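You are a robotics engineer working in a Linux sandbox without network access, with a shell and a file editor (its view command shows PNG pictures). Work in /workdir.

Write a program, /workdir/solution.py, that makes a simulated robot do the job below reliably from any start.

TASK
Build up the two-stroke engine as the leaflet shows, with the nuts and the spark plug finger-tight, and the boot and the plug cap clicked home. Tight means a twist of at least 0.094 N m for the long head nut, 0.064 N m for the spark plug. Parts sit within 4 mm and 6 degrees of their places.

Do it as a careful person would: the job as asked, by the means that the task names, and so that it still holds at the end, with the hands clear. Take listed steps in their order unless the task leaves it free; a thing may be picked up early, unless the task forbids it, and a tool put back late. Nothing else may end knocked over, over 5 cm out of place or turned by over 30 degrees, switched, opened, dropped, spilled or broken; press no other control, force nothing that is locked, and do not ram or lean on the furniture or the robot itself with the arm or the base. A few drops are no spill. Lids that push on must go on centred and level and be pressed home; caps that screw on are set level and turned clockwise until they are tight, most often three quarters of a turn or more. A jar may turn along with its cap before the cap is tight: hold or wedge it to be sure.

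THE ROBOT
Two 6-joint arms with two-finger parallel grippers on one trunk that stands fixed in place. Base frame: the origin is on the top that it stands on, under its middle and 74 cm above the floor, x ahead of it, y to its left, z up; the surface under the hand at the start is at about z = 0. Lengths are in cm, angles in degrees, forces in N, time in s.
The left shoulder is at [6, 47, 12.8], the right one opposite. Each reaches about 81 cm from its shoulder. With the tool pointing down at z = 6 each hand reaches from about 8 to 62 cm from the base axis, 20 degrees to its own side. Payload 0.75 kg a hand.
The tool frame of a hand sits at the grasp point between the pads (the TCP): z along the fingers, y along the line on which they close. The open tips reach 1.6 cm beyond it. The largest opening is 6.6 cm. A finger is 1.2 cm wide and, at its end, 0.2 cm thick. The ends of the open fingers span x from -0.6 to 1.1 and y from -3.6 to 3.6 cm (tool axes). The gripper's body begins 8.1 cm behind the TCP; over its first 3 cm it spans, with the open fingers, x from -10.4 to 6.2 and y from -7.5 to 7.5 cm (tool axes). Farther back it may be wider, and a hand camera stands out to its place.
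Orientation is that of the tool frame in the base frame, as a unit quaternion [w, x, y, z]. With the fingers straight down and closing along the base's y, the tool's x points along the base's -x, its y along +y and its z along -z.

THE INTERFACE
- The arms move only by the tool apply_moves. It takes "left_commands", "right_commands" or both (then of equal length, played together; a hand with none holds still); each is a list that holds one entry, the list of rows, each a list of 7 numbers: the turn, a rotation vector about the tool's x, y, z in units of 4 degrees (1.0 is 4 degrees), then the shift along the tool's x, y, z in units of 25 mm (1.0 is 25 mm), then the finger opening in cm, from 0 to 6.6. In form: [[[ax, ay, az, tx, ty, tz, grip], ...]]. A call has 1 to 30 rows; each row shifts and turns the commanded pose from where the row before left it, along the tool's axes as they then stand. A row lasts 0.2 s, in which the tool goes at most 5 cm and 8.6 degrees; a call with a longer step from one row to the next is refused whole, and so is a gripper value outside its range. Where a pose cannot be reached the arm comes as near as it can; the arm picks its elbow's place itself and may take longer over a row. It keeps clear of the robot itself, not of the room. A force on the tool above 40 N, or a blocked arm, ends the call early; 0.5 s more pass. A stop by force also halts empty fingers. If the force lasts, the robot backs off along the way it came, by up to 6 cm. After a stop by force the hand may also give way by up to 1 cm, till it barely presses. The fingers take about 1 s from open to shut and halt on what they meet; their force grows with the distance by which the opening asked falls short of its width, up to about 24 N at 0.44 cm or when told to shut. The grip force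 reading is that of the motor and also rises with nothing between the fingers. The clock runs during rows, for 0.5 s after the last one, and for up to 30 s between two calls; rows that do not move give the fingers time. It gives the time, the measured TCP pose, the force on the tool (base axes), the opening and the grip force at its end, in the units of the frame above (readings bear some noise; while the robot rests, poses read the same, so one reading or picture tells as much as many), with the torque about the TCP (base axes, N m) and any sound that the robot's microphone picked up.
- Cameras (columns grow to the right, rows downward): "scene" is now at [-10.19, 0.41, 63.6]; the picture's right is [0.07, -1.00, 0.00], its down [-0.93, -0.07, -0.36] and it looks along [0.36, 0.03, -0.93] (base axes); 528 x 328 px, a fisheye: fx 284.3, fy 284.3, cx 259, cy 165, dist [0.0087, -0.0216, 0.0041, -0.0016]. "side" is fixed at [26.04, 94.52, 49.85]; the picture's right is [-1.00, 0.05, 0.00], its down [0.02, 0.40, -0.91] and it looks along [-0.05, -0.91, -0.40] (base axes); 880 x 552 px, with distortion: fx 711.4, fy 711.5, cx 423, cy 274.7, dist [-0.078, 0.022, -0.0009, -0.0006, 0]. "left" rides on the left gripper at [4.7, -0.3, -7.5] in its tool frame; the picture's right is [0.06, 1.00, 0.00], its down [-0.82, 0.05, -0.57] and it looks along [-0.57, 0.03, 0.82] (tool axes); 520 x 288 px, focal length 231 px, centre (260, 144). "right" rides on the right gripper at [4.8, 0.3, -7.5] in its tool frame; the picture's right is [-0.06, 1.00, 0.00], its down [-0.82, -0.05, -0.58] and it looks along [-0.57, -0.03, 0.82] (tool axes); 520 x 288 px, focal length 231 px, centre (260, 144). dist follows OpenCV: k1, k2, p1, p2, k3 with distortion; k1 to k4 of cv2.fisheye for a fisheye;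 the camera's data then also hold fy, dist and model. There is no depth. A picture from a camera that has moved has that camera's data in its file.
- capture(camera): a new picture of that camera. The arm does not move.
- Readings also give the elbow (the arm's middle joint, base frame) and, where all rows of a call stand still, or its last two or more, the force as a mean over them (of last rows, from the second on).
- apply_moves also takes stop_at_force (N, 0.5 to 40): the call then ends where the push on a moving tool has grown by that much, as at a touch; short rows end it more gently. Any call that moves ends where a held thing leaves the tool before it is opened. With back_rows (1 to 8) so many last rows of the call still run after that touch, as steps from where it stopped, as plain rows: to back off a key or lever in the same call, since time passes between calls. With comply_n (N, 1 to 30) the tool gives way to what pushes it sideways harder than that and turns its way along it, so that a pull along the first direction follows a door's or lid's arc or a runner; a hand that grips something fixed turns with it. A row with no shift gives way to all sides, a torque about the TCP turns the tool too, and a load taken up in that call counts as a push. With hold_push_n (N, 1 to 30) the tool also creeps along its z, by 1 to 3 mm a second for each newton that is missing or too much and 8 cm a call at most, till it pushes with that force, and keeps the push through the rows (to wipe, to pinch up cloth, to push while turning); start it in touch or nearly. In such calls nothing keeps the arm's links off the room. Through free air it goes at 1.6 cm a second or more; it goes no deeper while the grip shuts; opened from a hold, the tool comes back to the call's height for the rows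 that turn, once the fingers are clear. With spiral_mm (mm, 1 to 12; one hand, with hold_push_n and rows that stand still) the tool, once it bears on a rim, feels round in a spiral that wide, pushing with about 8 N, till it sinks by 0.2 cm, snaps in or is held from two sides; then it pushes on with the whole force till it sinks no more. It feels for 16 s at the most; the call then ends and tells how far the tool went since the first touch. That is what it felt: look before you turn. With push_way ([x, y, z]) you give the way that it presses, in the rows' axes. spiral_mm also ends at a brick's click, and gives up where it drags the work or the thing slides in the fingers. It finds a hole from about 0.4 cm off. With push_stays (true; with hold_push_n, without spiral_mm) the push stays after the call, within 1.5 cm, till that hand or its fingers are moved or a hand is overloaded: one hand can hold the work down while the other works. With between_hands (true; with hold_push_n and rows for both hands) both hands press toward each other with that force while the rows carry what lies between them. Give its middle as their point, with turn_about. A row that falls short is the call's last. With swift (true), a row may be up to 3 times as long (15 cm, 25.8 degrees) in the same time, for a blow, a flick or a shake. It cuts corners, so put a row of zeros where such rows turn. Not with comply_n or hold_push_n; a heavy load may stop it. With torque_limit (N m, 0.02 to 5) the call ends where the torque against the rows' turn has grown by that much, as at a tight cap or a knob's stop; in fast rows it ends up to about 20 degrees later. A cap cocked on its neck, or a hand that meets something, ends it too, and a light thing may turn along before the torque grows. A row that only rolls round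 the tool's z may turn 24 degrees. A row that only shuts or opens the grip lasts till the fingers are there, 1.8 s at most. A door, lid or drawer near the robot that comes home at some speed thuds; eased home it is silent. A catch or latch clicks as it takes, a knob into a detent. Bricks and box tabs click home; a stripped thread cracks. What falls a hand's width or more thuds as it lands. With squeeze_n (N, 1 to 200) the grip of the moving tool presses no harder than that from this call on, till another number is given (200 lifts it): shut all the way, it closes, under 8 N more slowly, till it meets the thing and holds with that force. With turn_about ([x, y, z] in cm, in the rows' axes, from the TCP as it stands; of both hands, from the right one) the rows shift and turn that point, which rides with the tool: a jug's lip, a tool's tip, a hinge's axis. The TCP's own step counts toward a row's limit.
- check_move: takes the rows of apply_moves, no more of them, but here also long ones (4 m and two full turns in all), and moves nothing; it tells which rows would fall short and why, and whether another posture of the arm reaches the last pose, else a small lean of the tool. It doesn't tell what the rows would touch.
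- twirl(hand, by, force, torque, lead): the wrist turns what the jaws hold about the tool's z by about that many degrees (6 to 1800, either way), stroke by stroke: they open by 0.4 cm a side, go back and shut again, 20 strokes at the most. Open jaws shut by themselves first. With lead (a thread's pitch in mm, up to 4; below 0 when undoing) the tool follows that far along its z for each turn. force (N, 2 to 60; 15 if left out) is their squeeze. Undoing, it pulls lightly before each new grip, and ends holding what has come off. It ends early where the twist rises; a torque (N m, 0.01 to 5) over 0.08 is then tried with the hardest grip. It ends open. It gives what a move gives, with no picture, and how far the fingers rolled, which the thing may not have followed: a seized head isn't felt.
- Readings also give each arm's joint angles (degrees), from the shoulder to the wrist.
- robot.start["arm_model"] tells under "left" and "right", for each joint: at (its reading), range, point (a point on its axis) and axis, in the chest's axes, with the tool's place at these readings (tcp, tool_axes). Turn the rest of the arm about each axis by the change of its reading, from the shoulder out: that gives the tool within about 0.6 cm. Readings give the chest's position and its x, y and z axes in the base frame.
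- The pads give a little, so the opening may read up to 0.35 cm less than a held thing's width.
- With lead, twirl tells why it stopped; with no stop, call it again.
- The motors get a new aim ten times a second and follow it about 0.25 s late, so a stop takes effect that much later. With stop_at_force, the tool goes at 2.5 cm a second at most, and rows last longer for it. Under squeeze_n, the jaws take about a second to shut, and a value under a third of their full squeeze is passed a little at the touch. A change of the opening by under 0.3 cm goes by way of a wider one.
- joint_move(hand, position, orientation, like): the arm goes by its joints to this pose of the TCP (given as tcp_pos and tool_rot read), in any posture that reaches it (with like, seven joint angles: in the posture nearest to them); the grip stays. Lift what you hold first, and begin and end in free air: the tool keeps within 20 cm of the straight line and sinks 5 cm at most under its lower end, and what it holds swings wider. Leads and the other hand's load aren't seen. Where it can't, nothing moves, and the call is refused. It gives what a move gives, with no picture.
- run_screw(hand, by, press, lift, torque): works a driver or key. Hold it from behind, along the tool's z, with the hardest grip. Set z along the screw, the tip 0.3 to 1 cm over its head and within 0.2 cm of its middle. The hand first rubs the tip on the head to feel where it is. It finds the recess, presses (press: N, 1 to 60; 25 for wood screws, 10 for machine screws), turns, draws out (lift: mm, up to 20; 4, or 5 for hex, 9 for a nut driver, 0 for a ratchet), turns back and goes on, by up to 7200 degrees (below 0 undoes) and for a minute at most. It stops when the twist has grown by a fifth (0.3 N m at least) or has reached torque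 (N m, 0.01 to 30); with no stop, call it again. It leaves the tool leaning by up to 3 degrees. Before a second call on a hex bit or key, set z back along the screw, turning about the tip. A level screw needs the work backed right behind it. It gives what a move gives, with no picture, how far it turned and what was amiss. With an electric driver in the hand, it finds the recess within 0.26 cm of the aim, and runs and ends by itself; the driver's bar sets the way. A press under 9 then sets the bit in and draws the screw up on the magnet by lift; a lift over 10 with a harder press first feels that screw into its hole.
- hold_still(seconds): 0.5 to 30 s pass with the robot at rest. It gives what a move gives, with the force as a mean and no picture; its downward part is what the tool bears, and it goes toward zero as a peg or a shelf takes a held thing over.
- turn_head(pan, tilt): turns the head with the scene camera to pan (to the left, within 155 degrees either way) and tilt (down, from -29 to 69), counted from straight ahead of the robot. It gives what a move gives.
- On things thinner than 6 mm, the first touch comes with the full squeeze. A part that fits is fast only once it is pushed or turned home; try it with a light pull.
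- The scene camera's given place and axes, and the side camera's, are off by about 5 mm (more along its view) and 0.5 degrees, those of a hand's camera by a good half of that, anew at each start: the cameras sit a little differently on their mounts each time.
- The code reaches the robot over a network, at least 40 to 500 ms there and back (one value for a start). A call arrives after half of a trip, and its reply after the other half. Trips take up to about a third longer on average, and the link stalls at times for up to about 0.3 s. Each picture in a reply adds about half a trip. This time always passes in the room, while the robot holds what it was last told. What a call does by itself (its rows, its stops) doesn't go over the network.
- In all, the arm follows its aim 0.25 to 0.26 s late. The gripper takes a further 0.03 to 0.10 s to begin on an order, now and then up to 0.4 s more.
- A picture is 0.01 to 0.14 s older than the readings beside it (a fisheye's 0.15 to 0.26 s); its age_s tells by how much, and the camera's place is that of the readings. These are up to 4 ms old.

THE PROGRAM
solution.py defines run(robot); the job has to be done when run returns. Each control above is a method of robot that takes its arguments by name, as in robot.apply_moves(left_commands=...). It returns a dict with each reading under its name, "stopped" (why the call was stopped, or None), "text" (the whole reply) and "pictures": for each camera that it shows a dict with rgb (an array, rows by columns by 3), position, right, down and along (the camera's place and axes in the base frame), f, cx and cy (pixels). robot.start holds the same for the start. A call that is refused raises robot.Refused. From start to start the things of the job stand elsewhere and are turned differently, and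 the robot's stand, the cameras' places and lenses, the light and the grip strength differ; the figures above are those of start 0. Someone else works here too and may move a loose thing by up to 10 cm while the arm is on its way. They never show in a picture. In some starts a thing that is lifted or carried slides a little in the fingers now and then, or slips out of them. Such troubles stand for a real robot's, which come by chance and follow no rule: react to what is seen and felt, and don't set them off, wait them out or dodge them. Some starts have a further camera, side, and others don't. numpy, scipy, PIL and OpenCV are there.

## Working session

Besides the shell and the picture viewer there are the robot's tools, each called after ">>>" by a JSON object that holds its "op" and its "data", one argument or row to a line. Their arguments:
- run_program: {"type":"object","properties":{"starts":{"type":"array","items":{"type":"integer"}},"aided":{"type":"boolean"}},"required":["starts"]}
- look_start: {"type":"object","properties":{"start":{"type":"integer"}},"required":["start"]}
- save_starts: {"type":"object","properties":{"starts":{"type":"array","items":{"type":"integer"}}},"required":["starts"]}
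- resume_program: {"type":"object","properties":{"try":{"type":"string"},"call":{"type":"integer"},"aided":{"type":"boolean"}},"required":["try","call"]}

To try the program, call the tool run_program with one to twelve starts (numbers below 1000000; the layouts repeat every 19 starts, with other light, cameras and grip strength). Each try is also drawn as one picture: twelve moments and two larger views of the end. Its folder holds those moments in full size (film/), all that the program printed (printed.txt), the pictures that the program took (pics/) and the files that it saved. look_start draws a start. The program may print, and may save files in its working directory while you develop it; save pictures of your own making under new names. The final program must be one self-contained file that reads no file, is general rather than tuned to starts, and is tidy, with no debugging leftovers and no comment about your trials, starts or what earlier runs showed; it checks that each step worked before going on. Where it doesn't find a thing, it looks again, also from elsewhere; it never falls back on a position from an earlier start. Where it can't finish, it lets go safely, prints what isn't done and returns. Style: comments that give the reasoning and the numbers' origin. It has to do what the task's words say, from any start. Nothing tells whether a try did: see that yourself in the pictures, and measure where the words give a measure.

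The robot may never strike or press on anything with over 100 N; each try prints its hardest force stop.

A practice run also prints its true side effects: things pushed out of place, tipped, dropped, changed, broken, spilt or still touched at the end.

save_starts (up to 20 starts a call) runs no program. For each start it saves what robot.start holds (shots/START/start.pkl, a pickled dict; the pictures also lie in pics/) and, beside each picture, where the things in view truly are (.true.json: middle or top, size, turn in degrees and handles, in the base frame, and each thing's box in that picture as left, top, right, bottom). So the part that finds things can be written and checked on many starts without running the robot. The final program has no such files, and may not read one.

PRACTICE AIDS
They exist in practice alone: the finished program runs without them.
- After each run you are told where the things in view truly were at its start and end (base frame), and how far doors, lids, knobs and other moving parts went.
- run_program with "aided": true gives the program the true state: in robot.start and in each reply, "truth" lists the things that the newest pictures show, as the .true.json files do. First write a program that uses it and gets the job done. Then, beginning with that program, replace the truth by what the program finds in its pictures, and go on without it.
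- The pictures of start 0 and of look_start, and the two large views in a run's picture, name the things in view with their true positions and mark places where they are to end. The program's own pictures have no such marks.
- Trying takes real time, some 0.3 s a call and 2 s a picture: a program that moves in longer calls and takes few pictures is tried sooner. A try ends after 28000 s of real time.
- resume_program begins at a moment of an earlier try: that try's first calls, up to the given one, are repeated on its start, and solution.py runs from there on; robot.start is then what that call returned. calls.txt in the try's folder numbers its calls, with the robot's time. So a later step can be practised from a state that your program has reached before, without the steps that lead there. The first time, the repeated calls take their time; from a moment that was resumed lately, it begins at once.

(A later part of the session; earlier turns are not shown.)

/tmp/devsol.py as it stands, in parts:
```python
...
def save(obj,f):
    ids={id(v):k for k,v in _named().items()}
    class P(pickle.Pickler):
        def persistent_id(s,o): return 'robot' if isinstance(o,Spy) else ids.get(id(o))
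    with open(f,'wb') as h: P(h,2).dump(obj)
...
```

View /workdir/runs/022_start247/film.png

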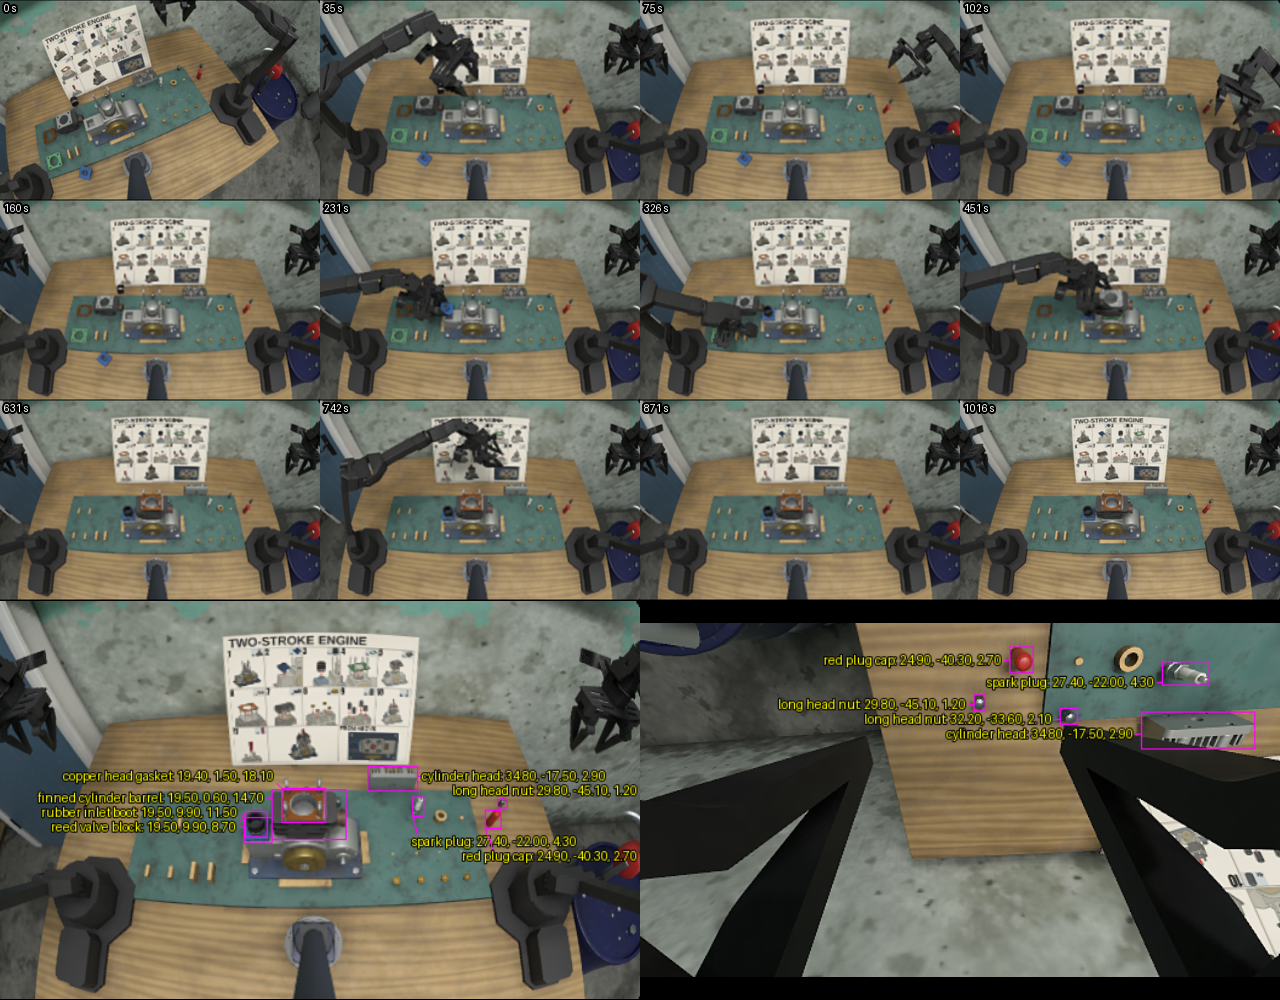

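```bash
cd /workdir; ls runs/022_start247/pics/*.png | xargs -n1 basename | tr '\n' ' '; echo; ls src dev; wc -l src/*; grep -n "^def \|^class \|^    def " solution.py
```

```text
000_left.png 000_right.png 000_scene.png 000_side.png 007_scene.png 010_left.png 012_left.png 015_left.png 017_left.png 021_left.png 026_right.png 028_right.png 031_right.png 034_right.png 037_right.png 039_right.png 042_right.png 046_left.png 048_left.png 051_left.png 055_right.png 058_right.png 062_left.png 066_right.png 069_right.png 071_right.png 074_right.png 076_right.png 079_right.png 083_left.png 086_left.png 088_left.png 093_left.png 095_left.png 097_left.png 100_left.png 102_left.png 104_left.png 107_left.png 109_left.png 116_left.png 120_left.png 122_left.png 132_left.png 142_left.png 144_left.png 147_left.png 153_left.png 157_left.png 159_left.png 169_left.png 171_left.png 173_left.png 179_left.png 183_left.png 185_left.png 202_left.png 207_left.png 209_left.png 211_left.png 219_left.png 222_left.png 224_left.png 248_left.png 251_left.png 254_left.png 256_left.png 261_left.png 264_left.png 267_left.png 276_left.png 280_right.png 282_right.png 296_right.png 298_right.png 300_right.png 302_right.png 304_right.png 306_right.png 310_left.png 312_left.png 314_left.png 316_left.png 319_right.png 321_right.png 323_right.png 327_left.png 329_left.png 331_left.png 333_left.png 335_left.png 337_left.png 341_left.png 344_right.png 346_right.png 348_right.png 350_right.png 352_right.png 355_right.png 358_left.png 360_left.png 362_left.png 364_left.png 366_left.png 371_left.png 373_left.png 376_right.png 378_right.png 380_right.png 382_right.png 386_right.png 388_right.png 391_right.png 393_right.png 395_right.png 397_right.png 400_left.png 402_left.png 404_left.png 408_right.png 410_right.png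 413_left.png 415_left.png 418_right.png 420_right.png 422_right.png 424_right.png 428_left.png 430_left.png 432_left.png 434_left.png 436_left.png 438_left.png 441_right.png 443_right.png 445_right.png 448_right.png 451_left.png 453_left.png 455_left.png 457_left.png 461_left.png 464_right.png 466_right.png 469_right.png 471_right.png 473_right.png 477_right.png 479_right.png 481_right.png 483_right.png 485_right.png 487_right.png 
dev:
ba.py
ba0.pkl
ba2.py
cam.py
common.py
dv.py
e1.py
e2.py
e3.py
ed.py
final.py
final_020.py
final_021.py
fing.pkl
fing.py
fit3.py
harness.py
lib0.py
m.py
m0.png
m1.png
m2.png
mk.sh
mock.py
model0.py
model1.py
mont.py
p0.pkl
sheet.py
show.py
t.py
t2.py
t3.py
t4.py
t5.py
t6.py
t7.py
tab.py
tf.py
tp.py
v.png
v1.png
x1.py
x2.py
x3.py
x4.py
x5.py
x6.py
x7.py

src:
a_geometry.py
b_vision.py
c_things.py
d_belief.py
e_arm.py
f_scene.py
g_finding.py
h_parts.py
i_hands.py
j_mating.py
k_run.py
   255 src/a_geometry.py
   219 src/b_vision.py
   178 src/c_things.py
   109 src/d_belief.py
   258 src/e_arm.py
   329 src/f_scene.py
   120 src/g_finding.py
   332 src/h_parts.py
   321 src/i_hands.py
   297 src/j_mating.py
    99 src/k_run.py
  2517 total
21:class Trouble(Exception):
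32:def length(v):
36:def unit(v):
40:def turn(rotvec):
45:def rotvec(R):
49:def pose(p=(0, 0, 0), R=None):
57:def inv(T):
61:def place(T, points):
65:def nudged(T, d):
70:def raised(T, height):
74:def spun(T, degrees):
79:def bearing(v):
84:def offset(T, T0):
89:def angle(a, b):
93:def swing(a, b):
102:def thinned(points, spacing):
107:def through_box(low, high, eye, rays):
114:class Solid:
118:    def __init__(self, points, paint, bores=(), edged=True):
125:    def edges(self, step):
146:    def skin(self, spacing):
156:    def entry(self, eye, rays):
175:def ring(r, sides=24, x=0, y=0, phase=0):
180:def prism(outline, z0, z1, paint, **more):
184:def box(x0, x1, y0, y1, z0, z1, paint, **more):
188:def plate(width, length, corner, z0, z1, paint, **more):
194:def lathe(profile, paint, at=(0, 0), sides=24, axis=2, phase=0, **more):
200:def rod(r, h0, h1, paint, at=(0, 0), **more):
204:class Shape:
207:    def __init__(self, solids, step=0.25):
220:    def skin(self, spacing):
224:    def faces(self):
239:    def tree(self):
242:    def holds(self, point):
245:    def facing(self, eye):
250:    def entry(self, eye, rays):
262:def sample(image, uv):
272:def edge_maps(view):
284:class View:
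287:    def __init__(self, picture):
297:    def pixels(self, x, y, z):
306:    def project(self, Q):
310:    def rays(self, uv):
321:    def inside(self, uv, border=2):
324:    def cover(self, shape, T):
335:    def agreement(self, u, v, du, dv, blur):
343:    def nearest_edges(self, uv, normal, reach):
360:class Outline:
364:    def __init__(self, view, shape, T, others=(), limit=1500):
386:    def seen(self, T):
393:    def score(self, T, blur=0):
403:    def misfit(self, T, reach):
415:class Outlines:
418:    def __init__(self, views, shape, T, others, limit):
425:    def score(self, T, blur=0):
428:    def misfit(self, T, reach):
434:def refine(outline, T, d, information, reaches):
448:def slight(T, T0):
454:def many_nudged(T, d):
461:def search(score, covariance, count, keep, blurs=(3, 2, 1.2, 0.7)):
488:def crankcase():
504:def bench():
520:def leaflet():
528:def holes(bore, stud):
532:def barrel():
533:    def stub(r, y0, y1):
544:def head():
554:def reed():
563:def boot():
568:def plug():
574:def cap():
579:def finger(side):
582:    def section(z):
615:class Kind:
630:    def thread(self):
659:def spread(shift, tilt, rise=None, yaw=None):
664:def about_pivot(lever):
671:def pivoted(covariance, lever):
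676:class Unknown:
679:    def __init__(self, belief, value, covariance):
686:    def covariance(self):
689:    def reset(self, value, covariance):
693:    def loosen(self, covariance, keep=1.0):
699:    def shifted(self, d):
703:class Belief:
704:    def __init__(self):
707:    def loosen_together(self, things, covariance):
714:    def linear(self, chain, unknowns):
725:    def learn(self, chain, unknowns, d, H):
744:class Thing(Unknown):
747:    def __init__(self, belief, name, shape, T, covariance):
756:    def T(self):
760:    def middle(self):
783:def about(axis, degrees):
790:def forward(shoulder, q):
801:def corner(side, other, opposite):
806:def inverse(shoulder, T):
808:    def arc(y, x):
818:def leeway(q):
823:def down(newtons):
827:def backed(T, distance):
834:def read_pose(reply, side):
839:class Arm:
840:    def __init__(self, robot, side, belief):
857:    def note(self, reply):
880:    def dropped(self):
884:    def jacobian(self, q, point):
889:    def tool(self):
893:    def camera(self):
896:    def joints(self, T):
903:    def within_reach(self, T):
912:    def send(self, aims, **options):
937:    def sync(self):
949:    def drag_terms(self, q, way):
957:    def lead(self, q, way=np.zeros(6), push=np.zeros(6)):
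962:    def follow(self, path, push=None, **options):
980:    def line(self, T, speed, **options):
988:    def draw_back(self, distance=3):
992:    def gap(self, T, point):
995:    def step(self, T, point, tolerance, **options):
1009:    def settle(self, T, point, tolerance, tries=6):
1017:    def jaws(self, opening):
1026:def hand_points():
1028:    def cover(solid, spacing, radius):
1043:def hand_at(opening):
1057:class Room:
1060:    def __init__(self, scene, arm, without=(), alone=False):
1072:    def points(arm, q, opening, load):
1084:    def clearance(self, q, opening, load=None, enough=2.5, higher=0, slim=1):
1107:    def way_out(self, opening):
1115:    def route(self, goal, margin):
1164:def travel(a, b):
1169:def slack_in_fingers(part):
1181:class Scene:
1182:    def __init__(self, robot):
1191:    def other(self, arm):
1194:    def add(self, name, shape, T, covariance):
1198:    def allow_for_creep(self):
1204:    def floor(self, points):
1209:    def move(self, arm, goal, opening=None, speed=4.5):
1231:    def parked(self, arm):
1234:    def park(self, arm):
1238:    def go(self, arm, T, opening=None, speed=4.5):
1243:    def try_look(self, arm, T, wanted=None, fingers=False):
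1252:    def overview(self):
1258:    def look(self, arm, wanted=None, fingers=False):
1265:    def study(self, view, arm, wanted=None, fingers=False):
1299:    def measure(self, view, shape, seen, unknowns, others, slack=None):
1323:    def fit(self, view, shape, chain, unknowns, others, caution):
1352:def slid_to_fit(view, shape, T, span, step):
1361:def find_engine(scene):
1379:def viewpoint(target, heading, tilt, distance):
1386:def calibrate(scene, arm):
1402:def table_points(scene, spacing):
1417:def sight_lines(scene, lens, camera, fingers, points, within, steep=0.55):
1430:def tour(scene, points, views, sides, distance, most, wanted=None):
1436:    def new_side(lines, earlier):
1463:def survey(scene, points, views, sides=3, distance=33, most=8):
1473:def hue(rgb):
1486:def ways_to_lie(name):
1497:def lying(scene, shape, R, at):
1503:class Finder:
1506:    def __init__(self, scene, views):
1532:    def compare(self, view):
1554:    def explain(self, shape, T):
1558:    def seeds(self, odd, radius, count):
1574:    def best_views(self, at, radius):
1587:    def silhouettes(self, name, odd, at, views):
1616:    def fit(self, shape, T, views):
1633:    def painted(self, view, paint):
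1641:    def best_pose(self, name, poses, views):
1654:    def find(self, name, count):
1684:def find_parts(scene, views, name=None):
1701:def loose_parts(scene, name):
1705:def take_stock(scene):
1721:def seek(scene, name, near):
1733:def make_out(scene, arm, part, slack, enough, earlier=()):
1746:def find_stub(scene, barrel):
1751:    def stub_score():
1767:def right_way_round(view, nut):
1779:def look_into(scene, nut):
1799:def grip_poses(height, closings, leans):
1806:def grips_on(part):
1818:def screwed(T, axis, degrees):
1823:def tips_lift(scene, T):
1830:class Site:
1834:    def __init__(self, scene, rooms, part, poses, grips, widths, seated=False):
1873:    def costs(self, n=slice(None)):
1877:    def check(self, a, n, g):
1902:    def opening(self, a, n, g):
1906:def resting_places(scene, room, part):
1925:class Move:
1935:def plan_move(scene, part, seat, regrip):
1944:    def cheapest(there, after, check_after):
1997:def approach(scene, part, move):
2025:def pick(scene, part, move, height):
2052:def watch(scene, part):
2057:def let_go(part, T, doubt, opening):
2067:def set_down(scene, part, move):
2071:    def tool(height):
2083:def over_seat(part, seat):
2087:def way_off(part, seat):
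2092:def fetch(scene, part, seat, regrip):
2119:class Mating:
2122:    def __init__(self, scene, part, seat, move):
2128:    def tool(self, height):
2131:    def height(self):
2134:    def aim(self, height, failures):
2143:    def dip(self, height, push):
2152:    def lift_off(self, height, failures):
2158:    def lower(self):
2185:    def click(self):
2193:    def start_thread(self):
2210:    def run(self):
2231:def check_seated(scene, arm, part, seat):
2236:    def sits():
2257:def plan_strokes(scene, part, height, opening):
2262:    def longest(fine, smooth):
2268:    def merit(count, lean):
2290:class Turning:
2293:    def __init__(self, scene, part, seat, grip, spare):
2302:    def tools(self, closings):
2307:    def take_hold(self):
2327:    def release(self):
2333:    def sweep(self, end, step, grip, push, **options):
2341:    def stroke(self, degrees, step, grip):
2350:    def run_down(self):
2362:    def tighten(self):
2376:def screw_home(scene, part, seat):
2405:def recover(scene, part, seat):
2430:def build_in(scene, name, stud):
2435:    def seat():
2465:def clear_away(scene):
2479:def run(robot):
```

```bash
cd /workdir; python - <<'E'
from PIL import Image, ImageDraw
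d='runs/022_start247/pics/'
names=['280_right','282_right','296_right','298_right','300_right','302_right']
W,H=780,432
im=Image.new('RGB',(W*2,H*3))
for i,n in enumerate(names):
    p=Image.open(d+n+'.png').convert('RGB').resize((W,H),Image.LANCZOS); ImageDraw.Draw(p).text((4,4),n,fill=(255,255,0))
    im.paste(p,((i%2)*W,(i//2)*H))
im.save('/tmp/h247.png')
E
sed -n 240,275p runs/022_start247/calls.txt
```

```text
240 537.8 s capture
241 540.5 s apply_moves
242 542.1 s apply_moves
243 543.7 s apply_moves
244 545.5 s apply_moves
245 547.4 s hold_still
246 548.8 s apply_moves
247 551.2 s apply_moves
248 554.0 s hold_still
249 555.8 s apply_moves
250 558.3 s apply_moves
251 561.8 s apply_moves
252 565.0 s apply_moves
253 565.3 s capture
254 569.1 s apply_moves
255 569.5 s capture
256 572.7 s apply_moves
257 573.0 s capture
258 578.2 s apply_moves
259 578.6 s capture
260 582.2 s apply_moves
261 582.6 s capture
262 585.4 s apply_moves
263 585.7 s capture
264 591.9 s apply_moves
265 595.8 s apply_moves
266 596.1 s capture
267 600.0 s apply_moves
268 600.3 s capture
269 604.3 s apply_moves
270 604.6 s capture
271 609.0 s apply_moves
272 609.3 s capture
273 615.5 s apply_moves
274 618.0 s apply_moves
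275 618.3 s capture
```

View /tmp/h247.png

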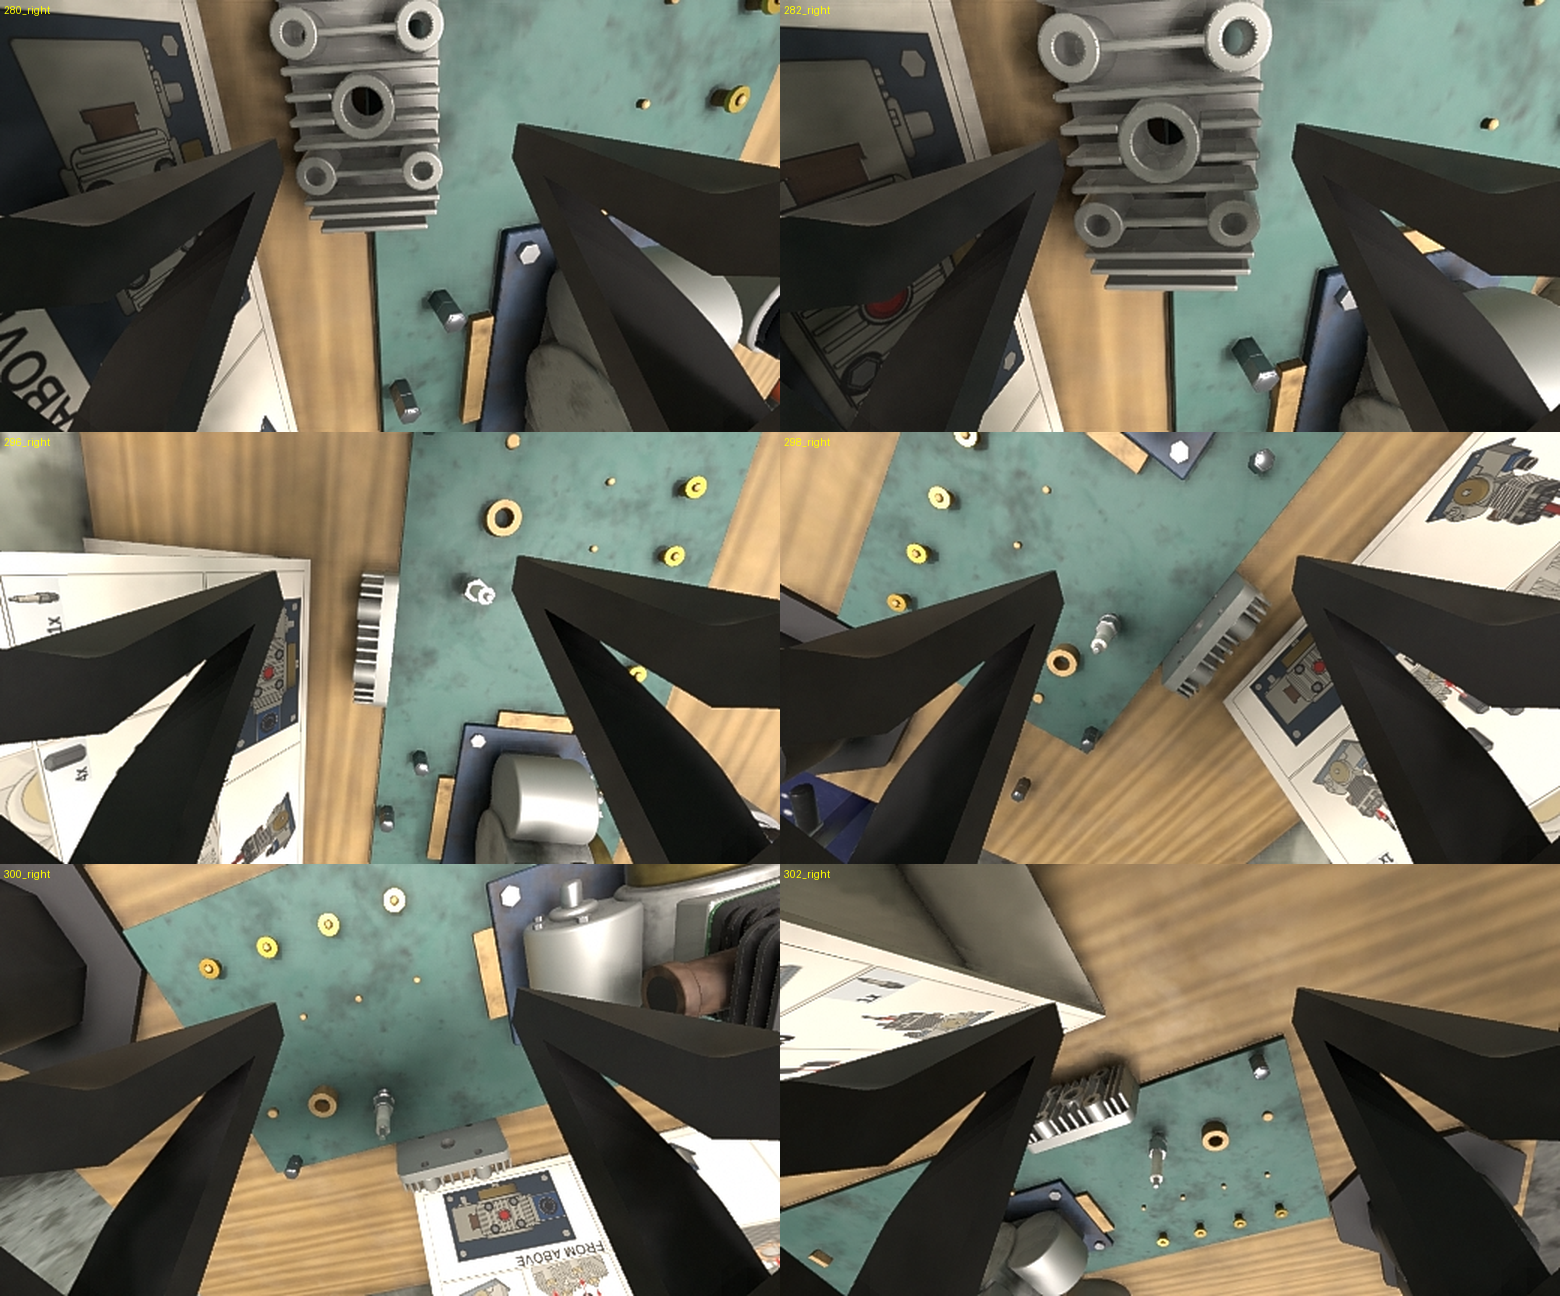

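```bash
cd /workdir; cat src/c_things.py
```

```text
# ======================================================================================
# The things, measured from close pictures. A part's frame has its origin under its middle and
# the base frame's axes when the part sits in its place; the engine's is on the table under the bore.
# ======================================================================================

STUDS = [(2.1, 2.5), (-2.1, -2.5), (2.1, -2.5), (-2.1, 2.5)]    # crosswise, the order for the nuts
MAT_LOW, MAT_HIGH = np.array([-12, -38, 0]), np.array([14, 38, 0.9])
DECK, STUD_TOP, INLET = 11.2, 22.05, (0, 8.4, 8.57)
PEGS = (-17.5, -22.5, -27.5, -32.5)


def crankcase():
    case = dict(paint="grey", axis=0, sides=32)
    solids = [box(-6.5, 6.5, -11, 11, 0.9, 1.58, "blue"), box(-2.94, 2.94, -3.5, 3.5, 8, DECK, "grey"),
              rod(4.44, -3.55, 3.55, at=(0, 6.16), **case), rod(3.82, -5.52, -3.68, at=(0, 6.16), **case),
              rod(2.86, -3.2, 3.2, at=(-7.18, 4.96), **case), rod(1.91, 12.37, 15.9, "grey", sides=32),
              rod(2.07, DECK - 0.1, DECK + 0.01, "grey", sides=32),
              rod(0.8, DECK, 12.4, "grey", edged=False), rod(1.2, 3.5, 5.6, at=(0, 6.16), edged=False, **case)]
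    # The inlet block is four walls round the pocket's floor.
    solids += [box(x0, x1, y0, y1, 1.58, top, "grey") for x0, x1, y0, y1, top in (
        (-2.36, 2.36, 3, 7.08, INLET[2]), (-2.36, 2.36, 9.73, 10.77, INLET[2]), (-1.53, 1.53, 7.08, 9.73, 5.9),
        (-2.36, -1.53, 7.08, 9.73, INLET[2]), (1.53, 2.36, 7.08, 9.73, INLET[2]))]
    solids += [rod(0.28, DECK, STUD_TOP, "grey", at, sides=16) for at in STUDS]
    solids += [rod(0.64, 1.58, 2.07, "grey", (x, y), sides=12) for x in (-5.2, 5.2) for y in (-9.7, 9.7)]
    return Shape(solids, 0.2)


def bench():
    """The mat, and on it the crankcase's stops and the wooden holders and pegs."""
    solids = [box(*np.c_[MAT_LOW, MAT_HIGH].flat, "mat"),
              rod(1.3, 0.9, 2.3, "wood", (6.5, -29), bores=[(6.5, -29, 0.7)]),
              rod(0.45, 0.9, 1.25, "wood", (6.5, -34.5), sides=12)]
    for s in (-1, 1):
        solids += [box(6.62 * s, 8.07 * s, -5, 5, 0.9, 1.55, "wood"),
                   box(-3.5, 3.5, 11.13 * s, 12.6 * s, 0.9, 1.55, "wood"),
                   box(-7.7, -4.3, 20 + 1.5 * s, 20 + 2.1 * s, 0.9, 3.4, "wood")]
        solids += [box(x - 1.05, x + 1.05, 30 + 2.4 * s, 30 + 3.2 * s, 0.9, 1.9, "wood") for x in (-6, 5.5)]
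    for y in PEGS:
        solids += [rod(r, 0.9, top, "wood", (x, y), sides=12)
                   for r, top, x in ((0.5, 1.8, -7.5), (0.24, 2.2, -7.5), (0.22, 1.25, -1.5))]
    return Shape(solids, 0.3)


def leaflet():
    """An A3 card that leans back by 30 degrees on its stand; its origin is at the lower edge."""
    face = [(x, y, z) for y in (-21.2, 21.2) for x, z in ((0, 0.18), (15.24, 26.3), (15.26, 26.29), (0.02, 0.17))]
    stand = [(x, y, z) for y in (-21, 21) for x, z in ((0.5, 0.1), (17, 0.1), (13, 21))]
    return Shape([Solid(face, "grey"), box(0.3, 17, -21.2, 21.2, 0, 0.2, "grey", edged=False),
                  Solid(stand, "grey", edged=False)], 0.4)


def holes(bore, stud):
    return [(0, 0, bore)] + [(x, y, stud) for x, y in STUDS]


def barrel():
    def stub(r, y0, y1):
        return Solid([(x, y, z) for x, z in ring(r, 24, 0, 2.03) for y in (y0, y1)], "grey")
    solids = [plate(5.8, 6.8, 0.6, 6.2, 6.6, "grey", bores=holes(2.02, 0.36)), plate(5.8, 6.8, 0.6, 0, 0.6, "grey"),
              stub(1.29, -3, -6.23), stub(1.53, -6.23, -6.8)]
    for i in range(6):
        fin = plate(5.8, 10.4, 0.9, 5.38 - 0.84 * i, 5.68 - 0.84 * i, "grey")
        # The three lower fins stop short of the exhaust stub.
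        solids.append(fin if i < 3 else Solid(fin.points + np.outer(fin.points[:, 1] < 0, 1.8 * Y), "grey"))
    return Shape(solids + [box(-2.4, 2.4, -2.9, 2.9, 0.3, 6.15, "grey", edged=False)], 0.2)


def head():
    bores = holes(0.72, 0.37)
    solids = [plate(5.75, 10.35, 0.75, 0, 1.1, "grey"), rod(1.14, 1.1, 2.8, "grey", bores=bores[:1])]
    solids += [rod(0.8, 1.1, 2.8, "grey", bore[:2], bores=[bore]) for bore in bores[1:]]
    fins = [(-2.72, 2.72, y) for y in (1.35, 3.69, 4.34, 4.98)]
    fins += [(-1.4, 1.4, 2.5), (0.9, 2.72, 0.45), (-2.72, -0.9, 0.45)]
    solids += [box(x0, x1, s * y - 0.12, s * y + 0.12, 1.1, 2.7, "grey") for x0, x1, y in fins for s in (-1, 1)]
    return Shape(solids, 0.2)


def reed():
    corners = list(itertools.product((-1, 1), repeat=2))
    wedge = [(1.36 * x, half * y, z) for x, y in corners for half, z in ((1.15, 2.45), (1.15, 1.83), (0.2, 0))]
    flange = [((2.19 - bevel) * x, (2.29 - bevel) * y, z) for x, y in corners
              for bevel, z in ((0.14, 2.45), (0, 2.59), (0, 3.44), (0.14, 3.58))]
    return Shape([Solid(flange, "blue"), Solid(wedge, "blue"), lathe([(1.1, 3.58), (1.1, 4.64), (0.92, 4.8)], "blue"),
                  rod(0.79, 4.79, 4.805, "grey")], 0.15)


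def boot():
    return Shape([rod(1.6, 0, 3.2, "grey", bores=[(0, 0, 1.15)]),
                  rod(1.68, 0.38, 1.12, "grey", bores=[(0, 0, 1.6)])], 0.15)


def plug():
    return Shape([lathe([(0.56, 0), (0.65, 0.17), (0.65, 1.21)], "grey"), rod(0.94, 1.21, 1.4, "grey"),
                  rod(0.765, 1.4, 1.755, "grey"), rod(0.905, 1.755, 2.765, "grey", sides=6),
                  rod(0.547, 2.765, 5.8, "grey"), rod(0.27, 5.8, 6.7, "grey")], 0.1)


def cap():
    dome = [(0.92 * np.cos(a), 4.35 + np.sin(a)) for a in np.radians([0, 25, 50, 75])]
    return Shape([lathe([(0.92, 0)] + dome, "red")], 0.1)


def finger(side):
    """A finger in the tool's frame with the jaws shut. Its pad toes in by 6 degrees, so that the
    tip pinches first. Only the long edges near the tip are sharp enough to fit."""
    def section(z):
        return [(x, side * y, z) for x in (-0.11 - 0.36 * (1.6 - z), 0.87 + 0.197 * (1.6 - z))
                for y in (-0.018 + 0.1007 * (1.6 - z), 0.15 + 0.4515 * (1.6 - z))]
    shape = Shape([Solid(section(1.6) + section(-3.2), "grey"),
                   box(-2.6, 2.65, 0.4 * side, 2.9 * side, -6.2, -4.2, "grey", edged=False),
                   Solid(section(-3.1) + section(-4.5), "grey", edged=False)], 0.1)
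    x, y, z = np.abs(shape.edge[:, 0] - 0.38), np.abs(shape.edge[:, 1]), shape.edge[:, 2]
    outer = y > 0.1 + 0.3 * (1.6 - z)
    shape.length = shape.length * (z > -2.2) * ((z > 1.55) | (x > 0.4) & (outer == (shape.edge[:, 0] > 0.38)))
    return shape


TABLE = np.array([33, 59])    # how far the table surely goes on from the engine
SMALL = 4.1    # the radius of a shape up to which its size in a picture tells little of its distance
CRANKCASE, BENCH, LEAFLET, FINGERS = crankcase(), bench(), leaflet(), {side: finger(side) for side in (-1, 1)}
HOLDERS = Shape(BENCH.solids[1:], 5)
SHAPES = {"reed block": reed(), "boot": boot(), "barrel": barrel(), "head": head(),
          "spark plug": plug(), "plug cap": cap(),
          "green gasket": Shape([plate(5.8, 7.0, 0.6, 0, 0.16, "green", bores=holes(2.12, 0.41))], 0.15),
          "copper gasket": Shape([plate(5.8, 6.6, 0.6, 0, 0.16, "copper", bores=holes(2.12, 0.41))], 0.15),
          "washer": Shape([rod(0.745, 0, 0.28, "brass", sides=32, bores=[(0, 0, 0.34)])], 0.08),
          "nut": Shape([rod(0.735, 0, 2.2, "grey", sides=6, bores=[(0, 0, 0.32)]),
                        lathe([(0.735, 2.2), (0.66, 2.28)], "grey", sides=6)], 0.08)}
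STUB = Shape(SHAPES["barrel"].solids[2:4], 0.2)
WEIGHTS = {"barrel": 4.0, "head": 2.0, "reed block": 0.4, "spark plug": 0.4}    # N; the others are slight
# Where the mat's holders would have the gaskets and the washers. The other parts lie anywhere;
# they are looked for from big to small, since a small shape fits into any big patch.
HELD_READY = [("green gasket", (-6, 30, 1.9)), ("copper gasket", (5.5, 30, 1.9)),
              *(("washer", (-7.5, y, 1.8)) for y in PEGS)]
SCATTERED = ["barrel", "head", "reed block", "plug cap", "boot", "spark plug", "nut", "nut", "nut", "nut"]


@dataclass
class Kind:
    """How a part is gripped and built in."""
    on: str              # what it goes onto
    seat: tuple          # its origin there, in that thing's frame
    grips: list          # heights on its axis, each with its width and the directions for the jaws to close in
    turns: object        # the turns about its axis under which it looks the same
    entry: float         # how far over its seat it first meets what it goes onto
    let_go: float        # how far over its seat it is let go, or sits before it is pressed or screwed
    play: float          # how far it may be off sideways as it enters
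    clicks: bool = False
    pitch: float = 0
    tight: float = 0     # N m, as the task asks
    hexagon: tuple = ()  # the grip to tighten it by

    @property
    def thread(self):
        """The degrees that it takes to screw it home."""
        return 360 * self.let_go / self.pitch


ROUND, HEX, TWO_WAYS = range(0, 360, 15), range(0, 360, 60), (0, 180)
# The gaskets are let go early because the hand's body would meet the studs, the washers
# because the fingertips would meet the fins. Between the nuts the jaws can hardly open round the
# plug's hexagon, so it is carried and run down by its insulator.
KINDS = {
    "reed block": Kind("crankcase", (0, 8.4, 6.25), [(3.0, 4.3, TWO_WAYS), (3.0, 4.5, (90, 270))],
                       TWO_WAYS, 2.35, 0.1, 0.15),
    "boot": Kind("reed block", (0, 0, 3.67), [(1.9, 3.2, ROUND)], ROUND, 0.95, 0.2, 0.1, clicks=True),
    "green gasket": Kind("crankcase", (0, 0, DECK), [(0.08, 5.8, TWO_WAYS)], TWO_WAYS, 10.85, 3, 0.11),
    "barrel": Kind("crankcase", (0, 0, 11.37), [(5.3, 5.8, TWO_WAYS)], (0,), 10.65, 0, 0.07),
    "copper gasket": Kind("crankcase", (0, 0, 17.97), [(0.08, 5.8, TWO_WAYS)], TWO_WAYS, 4.05, 1, 0.11),
    "head": Kind("crankcase", (0, 0, 18.14), [(0.85, 5.75, TWO_WAYS)], TWO_WAYS, 3.85, 0, 0.07),
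    "washer": Kind("crankcase", (0, 0, 20.95), [(0.14, 1.49, ROUND)], ROUND, 1.05, 0.5, 0.045),
    "nut": Kind("crankcase", (0, 0, 21.25), [(1.1, 1.29, range(30, 360, 60)), (1.1, 1.49, HEX)], HEX, 0.8, 0.6, 0.05,
                pitch=0.1, tight=0.094, hexagon=(1.1, 1.29, HEX)),
    "spark plug": Kind("head", (0, 0, 1.6), [(3.8, 1.08, ROUND)], HEX, 1.2, 0.5, 0.08,
                       pitch=0.125, tight=0.064, hexagon=(2.5, 1.57, HEX)),
    "plug cap": Kind("spark plug", (0, 0, 2.91), [(3.0, 1.84, ROUND)], ROUND, 3.8, 0.2, 0.08, clicks=True)}
```

```bash
cd /workdir; cat src/i_hands.py
```

```text
# ======================================================================================
# Choosing a grip. It must do both where the part lies and at its seat; if none does, the
# part is first set down in another way or place, and gripped anew.
# ======================================================================================

def grip_poses(height, closings, leans):
    """The tool in a part's frame, for each direction for the jaws to close in and each lean about it."""
    T = np.tile(pose(height * Z), (len(closings), len(leans), 1, 1))
    T[..., :3, :3] = about(Z, np.array(closings)[:, None] - 90) @ about(Y, np.array(leans)) @ DOWN
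    return T.reshape(-1, 4, 4) @ pose(-PINCH)


def grips_on(part):
    """All grips on a part, and its width in each. On a round part one of them closes level."""
    level = bearing(np.cross(part.T[2, :3], Z))
    sets = [(grip_poses(height, np.array(closings) + level * (closings is ROUND), range(-180, 180, 5)), width)
            for height, width, closings in KINDS[part.name].grips]
    if part.name == "nut":
        # One that has rolled against the mat's edge can only be fetched away by its two ends.
        across = pose(part.shape.middle, turn(90 * X)) @ grip_poses(0, (90, 270), range(-180, 180, 10))
        sets.append((across, part.shape.high[2]))
    return np.vstack([grips for grips, _ in sets]), np.array([width for grips, width in sets for _ in grips])


def screwed(T, axis, degrees):
    """T turned clockwise about the vertical through the point axis."""
    return pose(axis, turn(-degrees * Z)) @ pose(-axis) @ T


def tips_lift(scene, T):
    """How far the tool must be raised for the closed fingertips to stay 2 mm over the mat or table."""
    tips = np.array([(x, y, 1.6) for x in (-0.11, 0.87) for y in (-0.5, 0.5)]) @ np.swapaxes(T[..., :3, :3], -1, -2)
    tips = tips + T[..., None, :3, 3]
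    return np.maximum(scene.floor(tips) + 0.2 - tips[..., 2], 0).max(-1)


class Site:
    """Poses that a part may have at its seat or else on the table, and what it costs each arm to hold it
    in each of them by each grip. At first only reach counts; check() adds what the hand would come near."""

    def __init__(self, scene, rooms, part, poses, grips, widths, seated=False):
        self.rooms, self.part, self.poses, self.seated, kind = rooms, part, poses, seated, KINDS[part.name]
        upward = np.einsum("ni,gij->ngj", poses[:, 2, :3], grips[:, :3, :3])
        usable = (upward[..., 2] < (0.2 if seated else -0.4)) & (np.abs(upward[..., 1]) < 0.4)
        n, g = np.nonzero(usable)
        # With a round part many pairs of pose and grip come to the same; they share one entry.
        marks = ((poses[n] @ grips[g]).reshape(-1, 16) @ scene.rng.normal(size=16)).round(10)
        _, first, entries = np.unique(marks, return_index=True, return_inverse=True)
        self.entry = np.full(usable.shape, -1)
        self.entry[n, g], n, g = entries, n[first], g[first]
        tools, upward, self.widths = poses[n] @ grips[g], upward[n, g], widths[g]
        if seated:
            # The camera looks along the part's axis at a lean of 29 degrees, which shows best where it
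            # is sideways. A slim part should be seen a little from the side, too, to show its tilt.
            lean = np.degrees(np.arctan2(upward[:, 0], -upward[:, 2]))
            cost = np.abs(np.abs(lean - 29) - (15 if part.shape.slim else 4)) / 12
            # A steep lean is worst for the plug, whose thread is 4 cm from the pinch and has little play.
            steep = np.maximum(np.abs(lean) - 60, 0) + np.maximum(np.abs(lean - 29) - 50, 0)
            cost += steep / (2 if part.name == "spark plug" else 5)
            low = raised(tools, kind.let_go)
            self.way = [low, backed(low, 3), raised(tools, kind.entry + 1.5),
                        raised(tools, (kind.entry + kind.let_go) / 2)]
            self.way += [screwed(low, poses[0, :3, 3], share * FIRST_TURN) for share in (0.4, 0.75, 1.1) if kind.pitch]
        else:
            lift = tips_lift(scene, tools)
            tools[:, 2, 3] += lift
            lowest = (tools[:, 2, :3] @ HAND_CORNERS[:, :3].T - HAND_CORNERS[:, 3]).min(1) + tools[:, 2, 3]
            possible = (lift < 0.56) & (lowest - scene.floor(tools[:, :3, 3]) > -0.1)
            cost = np.where(possible, 5 * lift + 8 * (lift > 0.3) + 6 * np.abs(upward[:, 1]), np.inf)
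            self.way = [tools, backed(tools, 1), backed(tools, 3), backed(tools, 6), raised(tools, 5)]
        self.cost = np.full((2, len(tools) + 1), np.inf)
        for costs, arm in zip(self.cost, scene.arms):
            q = np.array([arm.joints(way) for way in self.way])
            spare = leeway(q).min(0) * (np.ptp(q, axis=0).max(-1) < 90)
            # After a mishap chance has a say, so that the next try is a different one.
            chance = scene.mishaps * scene.rng.random(len(tools))
            costs[:-1] = np.where(spare > 0.5, cost + 8 / np.clip(spare, 0.5, 20) + chance, np.inf)
        self.openings = {}

    def costs(self, n=slice(None)):
        """By arm, pose and grip."""
        return self.cost[:, self.entry[n]]

    def check(self, a, n, g):
        """Add the cost of the narrowest gap for one arm, pose and grip. Returns the whole cost."""
        k, room = self.entry[n, g], self.rooms[a]
        if (a, k) not in self.openings:
            tools = np.array([way[k] for way in self.way])
            q = room.arm.joints(tools)
            on_part = [raised(tools[0], -KINDS[self.part.name].let_go)] if self.seated else tools[:3]

            def gap(opening, slim):
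                hand = hand_at(opening)
                points = [place(inv(self.poses[n]) @ T, hand[:, :3]) for T in on_part]
                own = (self.part.shape.tree.query(points, distance_upper_bound=1.2)[0] - slim * hand[:, 3]).min()
                others = room.clearance(q, opening, enough=0.6, slim=slim).min()
                # The part itself and its seat are known more exactly than the rest.
                return round(min(own + 0.3, others + 0.2 * self.seated, 0.6), 1)
            spare = np.array((0.8, 1.3) if self.seated else (0.7, 1.2, 2.4))
            openings = np.unique(np.minimum(self.widths[k] + spare, WIDE))
            # In a tight spot the hand may do with less than its usual allowance, at a price.
            for slim, price in ((1, 0), (0.4, 10)):
                widest, self.openings[a, k] = max((gap(opening, slim), opening) for opening in openings)
                if widest > 0.05:
                    break
            self.cost[a, k] += price + 8 * (0.6 - widest) if widest > 0.05 else np.inf
        return self.cost[a, k]

    def opening(self, a, n, g):
        return self.openings[a, self.entry[n, g]]


def resting_places(scene, room, part):
    """Poses in which the part lies firmly on level, free spots, and a cost for how easily each tips."""
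    (p, free), foot = table_points(scene, 2.0), min(part.shape.radius + 1, 5)
    free &= np.ptp([scene.floor(p + d) for d in foot * np.array([X, -X, Y, -Y])], axis=0) == 0
    gaps = room.tree.query(p + Z)[0] * free * (np.abs(p[:, :2] - (30, 0)) < (18, 48)).all(1)
    order = np.argsort(3 * scene.rng.random(len(p)) - np.minimum(gaps, foot + 8))
    spots = thinned(p[order[gaps[order] > foot]] * (1, 1, 0), 18)[:9]
    # Of the sides that look the same, the one that is away from the hand comes to lie below.
    below, turns = part.value[2, :3] if part.hand else -part.T[2, :3], KINDS[part.name].turns
    ways = [(min((R @ turn(yaw * Z) for yaw in (ROUND if turns is HEX else turns)), key=lambda R: R[2] @ below), tip)
            for R, tip in ways_to_lie(part.name)
            if (tip > 7 or part.shape.slim and abs(R[2, 2]) < 0.2) and R[2, 2] > -0.9]
    options = [(lying(scene, part.shape, turn(yaw * Z) @ R, at), 20 / tip)
               for R, tip in ways for yaw in range(0, 360, 30) for at in spots]
    options = [(T, cost) for T, cost in options if room.tree.query(place(T, part.shape.skin(1.0)))[0].min() > 1.2]
    return np.reshape([T for T, _ in options], (-1, 4, 4)), np.array([cost for _, cost in options])


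@dataclass
class Move:
    arm: Arm
    grip: np.ndarray    # the tool in the part's frame
    width: float
    goal: np.ndarray    # the part's pose at the end
    final: bool         # whether that is its seat
    take: float         # the jaws' openings before and after
    leave: float


def plan_move(scene, part, seat, regrip):
    """The best next move for a part that lies somewhere or is held. With regrip it is to be set down."""
    kind, rooms = KINDS[part.name], [Room(scene, arm, [part], True) for arm in scene.arms]
    site = functools.partial(Site, scene, rooms, part)
    ends = np.array([spun(seat, yaw) for yaw in (ROUND if kind.pitch else kind.turns)])
    grips, widths = (inv(part.value)[None], np.array([part.hand.width])) if part.hand else grips_on(part)
    here = None if part.hand else site(part.T[None], grips, widths)
    holding = np.where([arm is part.hand for arm in scene.arms], 0, np.inf)[:, None, None]

    def cheapest(there, after, check_after):
        """The cost and move from here to there. after() gives what each pose costs from there on, and
        check_after checks this for one pose. Only what looks cheapest so far gets checked."""
        best, patience = (np.inf, None), 600
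        while patience > 0:
            total = (here.costs() if here else holding) + there.costs() + after()[:, None]
            a, n, g = np.unravel_index(total.argmin(), total.shape)
            if total[a, n, g] >= best[0] - 0.4:
                break
            cost = here.check(a, 0, g) if here else 0
            cost += there.check(a, n, g) if cost < np.inf else 0
            cost += check_after(n) if cost < np.inf else 0
            if cost < best[0]:
                best = cost, Move(scene.arms[a], grips[g], widths[g], there.poses[n], there.seated,
                                  here and here.opening(a, 0, g), there.opening(a, n, g))
            patience -= 8 if best[1] else 1
        return best
    end = site(ends, grips, widths, True)
    options = [] if regrip else [cheapest(end, lambda: np.zeros(len(ends)), lambda n: 0)]
    poses, unsteady = resting_places(scene, rooms[0], part) if regrip or options[0][0] > 12 else ((), ())
    if len(poses):
        stage = again = site(poses, grips, widths)
        if part.hand:
            again, end = site(poses, *grips_on(part)), site(ends, *grips_on(part), True)
        # Where even the next grip would not reach the seat, it is best to get the part more upright.
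        detour = 30 + np.degrees(np.arccos(poses[:, 2, 2].clip(-1, 1))) / 6

        def after():
            return np.minimum((again.costs() + end.costs().min(1, keepdims=True)).min((0, 2)), detour) + unsteady + 6

        def check_after(n):
            for _ in range(12):
                finish = end.costs()
                second = again.costs(n) + finish.min(1)
                a, g = np.unravel_index(second.argmin(), second.shape)
                if second[a, g] >= detour[n]:
                    cost = np.inf
                    break
                cost = again.check(a, n, g) + end.check(a, finish[a, :, g].argmin(), g)
                if cost < second[a, g] + 3:
                    break
            return min(cost, detour[n]) + unsteady[n] + 6
        options.append(cheapest(stage, after, check_after))
    move = min(options, key=lambda option: option[0], default=(0, None))[1]
    if move is None:
        raise Trouble("no grip can be found")
    say('plan',part.name,move.arm.side,np.array([o[0] for o in options]),'lean %.0f'%np.degrees(np.arctan2(move.grip[2,0],-move.grip[2,2])),'final',move.final,np.array([move.take or 0,move.leave]),'' if move.final else (move.goal[:3,3],round(angle(move.goal[:3,2],Z))))
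    return move


# ======================================================================================
# Picking a part up and setting it down.
# ======================================================================================

def approach(scene, part, move):
    """Bring the open hand close over the part, looking twice. False if the part turns out to lie
    differently, so that the grip must be chosen anew."""
    arm, planned, slack = move.arm, part.T @ move.grip, spread(0.6, 3, 0.1, 10)
    if part.shape.slim and abs(part.T[2, 2]) > 0.96 and part.middle[2] < 6:
        # From above the tilt is easily misread, but so slim a part stands quite upright or not at all.
        upright = swing(part.T[:3, 2], np.sign(part.T[2, 2]) * Z) @ part.T[:3, :3]
        part.reset(pose(part.middle, upright) @ pose(-part.shape.middle), spread(0.2, 0.2, 0.1, 4))
        slack = spread(0.6, 0.2, 0.1, 10)
    scene.go(arm, backed(planned, 6), move.take)
    for last in (False, True):
        q = arm.q
        # From so close a part shows 45 % or more of its outline, and an empty place under 30 %.
        view = make_out(scene, arm, part, slack, 0.15 if part.made_sure else 0.35)
        if view is None:
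            scene.things.remove(part)
            raise Trouble("it is not where it was")
        if part.name == "nut" and last:
            right_way_round(view, part)
        change = offset(part.T @ move.grip, planned)
        if travel(q, arm.q) > 1 or length(change[:3]) > 0.6 or length(change[3:]) > 7:
            part.made_sure = True
            return False
        if not last:
            arm.line(backed(part.T @ move.grip, 2), 1.2)
    return True


def pick(scene, part, move, height):
    """Close the hand that stands over the part on it, and lift it by height."""
    arm, T = move.arm, part.T @ move.grip
    T, part.made_sure = raised(T, tips_lift(scene, T)), False
    arm.line(raised(T, 0.3), 0.7)
    arm.settle(T, PINCH, (0.08, 0.08, 0.06 if part.shape.high[2] < 1 else 0.12, 1, 1, 1))
    if place(part.T, part.shape.points)[:, 2].max() < scene.floor(part.middle) + 0.6:
        # A flat part on the table can only be had with the fingertips on the table.
        arm.line(raised(T, -0.4), 0.3, push=down(1))
    arm.grip = 0
    arm.send([arm.aim] * 3)
    say('  width',arm.width,arm.reply[arm.side+'_grasp_force'],'of',move.width,arm.gap(T,PINCH))
    # The pads give by up to 0.35 cm.
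    if not -0.4 < arm.width - move.width < 0.25:
        raise Trouble(f"the jaws closed to {arm.width} cm")
    # The jaws have centred the part and turned it square to the pads.
    held = inv(arm.tool()) @ part.T
    pinch = held @ move.grip @ pose(PINCH)
    held = pose(pinch[:3, 3] * (1, 0, 1), swing(pinch[:3, 1], Y)) @ pose(-pinch[:3, 3]) @ held
    if part.name == "reed block" and abs(part.T[2, 2]) > 0.9 and (arm.width > 4.39) != (move.width > 4.39):
        # Standing, it hides its wedge, and only the flange's sides of 4.3 and 4.5 cm tell which way it runs.
        say('  quarter turn')
        held = spun(held, 90)
    part.reset(held, pivoted(np.diag([0.08, 0.03, 0.08, 0.8, 1.5, 0.8]) ** 2, PINCH - held[:3, 3]))
    part.hand, part.clicked, part.hung, arm.load = arm, False, None, part
    arm.line(raised(arm.tool(), height), 0.8)
    watch(scene, part)


def watch(scene, part):
    """Look at the held part, which tells whether it has slid in the fingers. Returns its score."""
    return scene.look(part.hand).scores[part]


def let_go(part, T, doubt, opening):
    """Ease off, open the jaws and draw back. The part is expected to end at T."""
    arm = part.hand
    arm.follow([arm.q], push=down(0))
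    arm.load, arm.grip, part.hand = None, opening, None
    part.reset(T, pivoted(doubt, T[:3, :3] @ part.shape.middle))
    arm.follow([arm.q], push=down(0))
    arm.draw_back()


def set_down(scene, part, move):
    """Put the held part on the table, pressing just enough to be sure that it is there."""
    arm = part.hand

    def tool(height):
        T = move.goal @ inv(part.value)
        return raised(T, tips_lift(scene, T) + height)
    scene.go(arm, tool(4), speed=3)
    watch(scene, part)
    arm.line(tool(0.6), 0.7)
    arm.settle(tool(0.5), PINCH, (0.4, 0.4, 0.2, 1, 1, 3), 3)
    arm.line(tool(-0.25), 0.25, push=down(1))
    let_go(part, pose((part.T - move.goal)[:3, 3] * (1, 1, 0)) @ move.goal, spread(0.2, 2, 0.1, 3), move.leave)
    scene.look(arm, {part: pivoted(spread(0.5, 3, 0.2, 8), part.T[:3, :3] @ part.shape.middle)})
    say('  set down',part.middle,round(angle(part.T[:3,2],Z),1),tru(part,4))


def over_seat(part, seat):
    return length((part.T - seat)[:2, 3]) < 2.5 and (part.T - seat)[2, 3] > -1.5


def way_off(part, seat):
    """How far a part that is on or over its seat must be raised to be 1.5 cm clear of it."""
    return (seat - part.T)[2, 3] + KINDS[part.name].entry + 1.5


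def fetch(scene, part, seat, regrip):
    """Get the part into a hand by a grip that will do at its seat. Returns that last move."""
    if part.name == "nut" and not part.hand and abs(part.T[2, 2]) < 0.7:
        look_into(scene, part)
    if part.name == "barrel" and not part.hand:
        find_stub(scene, part)
    for _ in range(12):
        regrip = regrip and part.hand is not None
        move = plan_move(scene, part, seat, regrip)
        if part.hand and move.final:
            return move
        if part.hand:
            set_down(scene, part, move)
        elif approach(scene, part, move):
            # A part that sits badly at its seat has to come off the studs again.
            pick(scene, part, move, max(way_off(part, seat), 1) if over_seat(part, seat) else 5)
    raise Trouble("it cannot be got into a useful grip")
```

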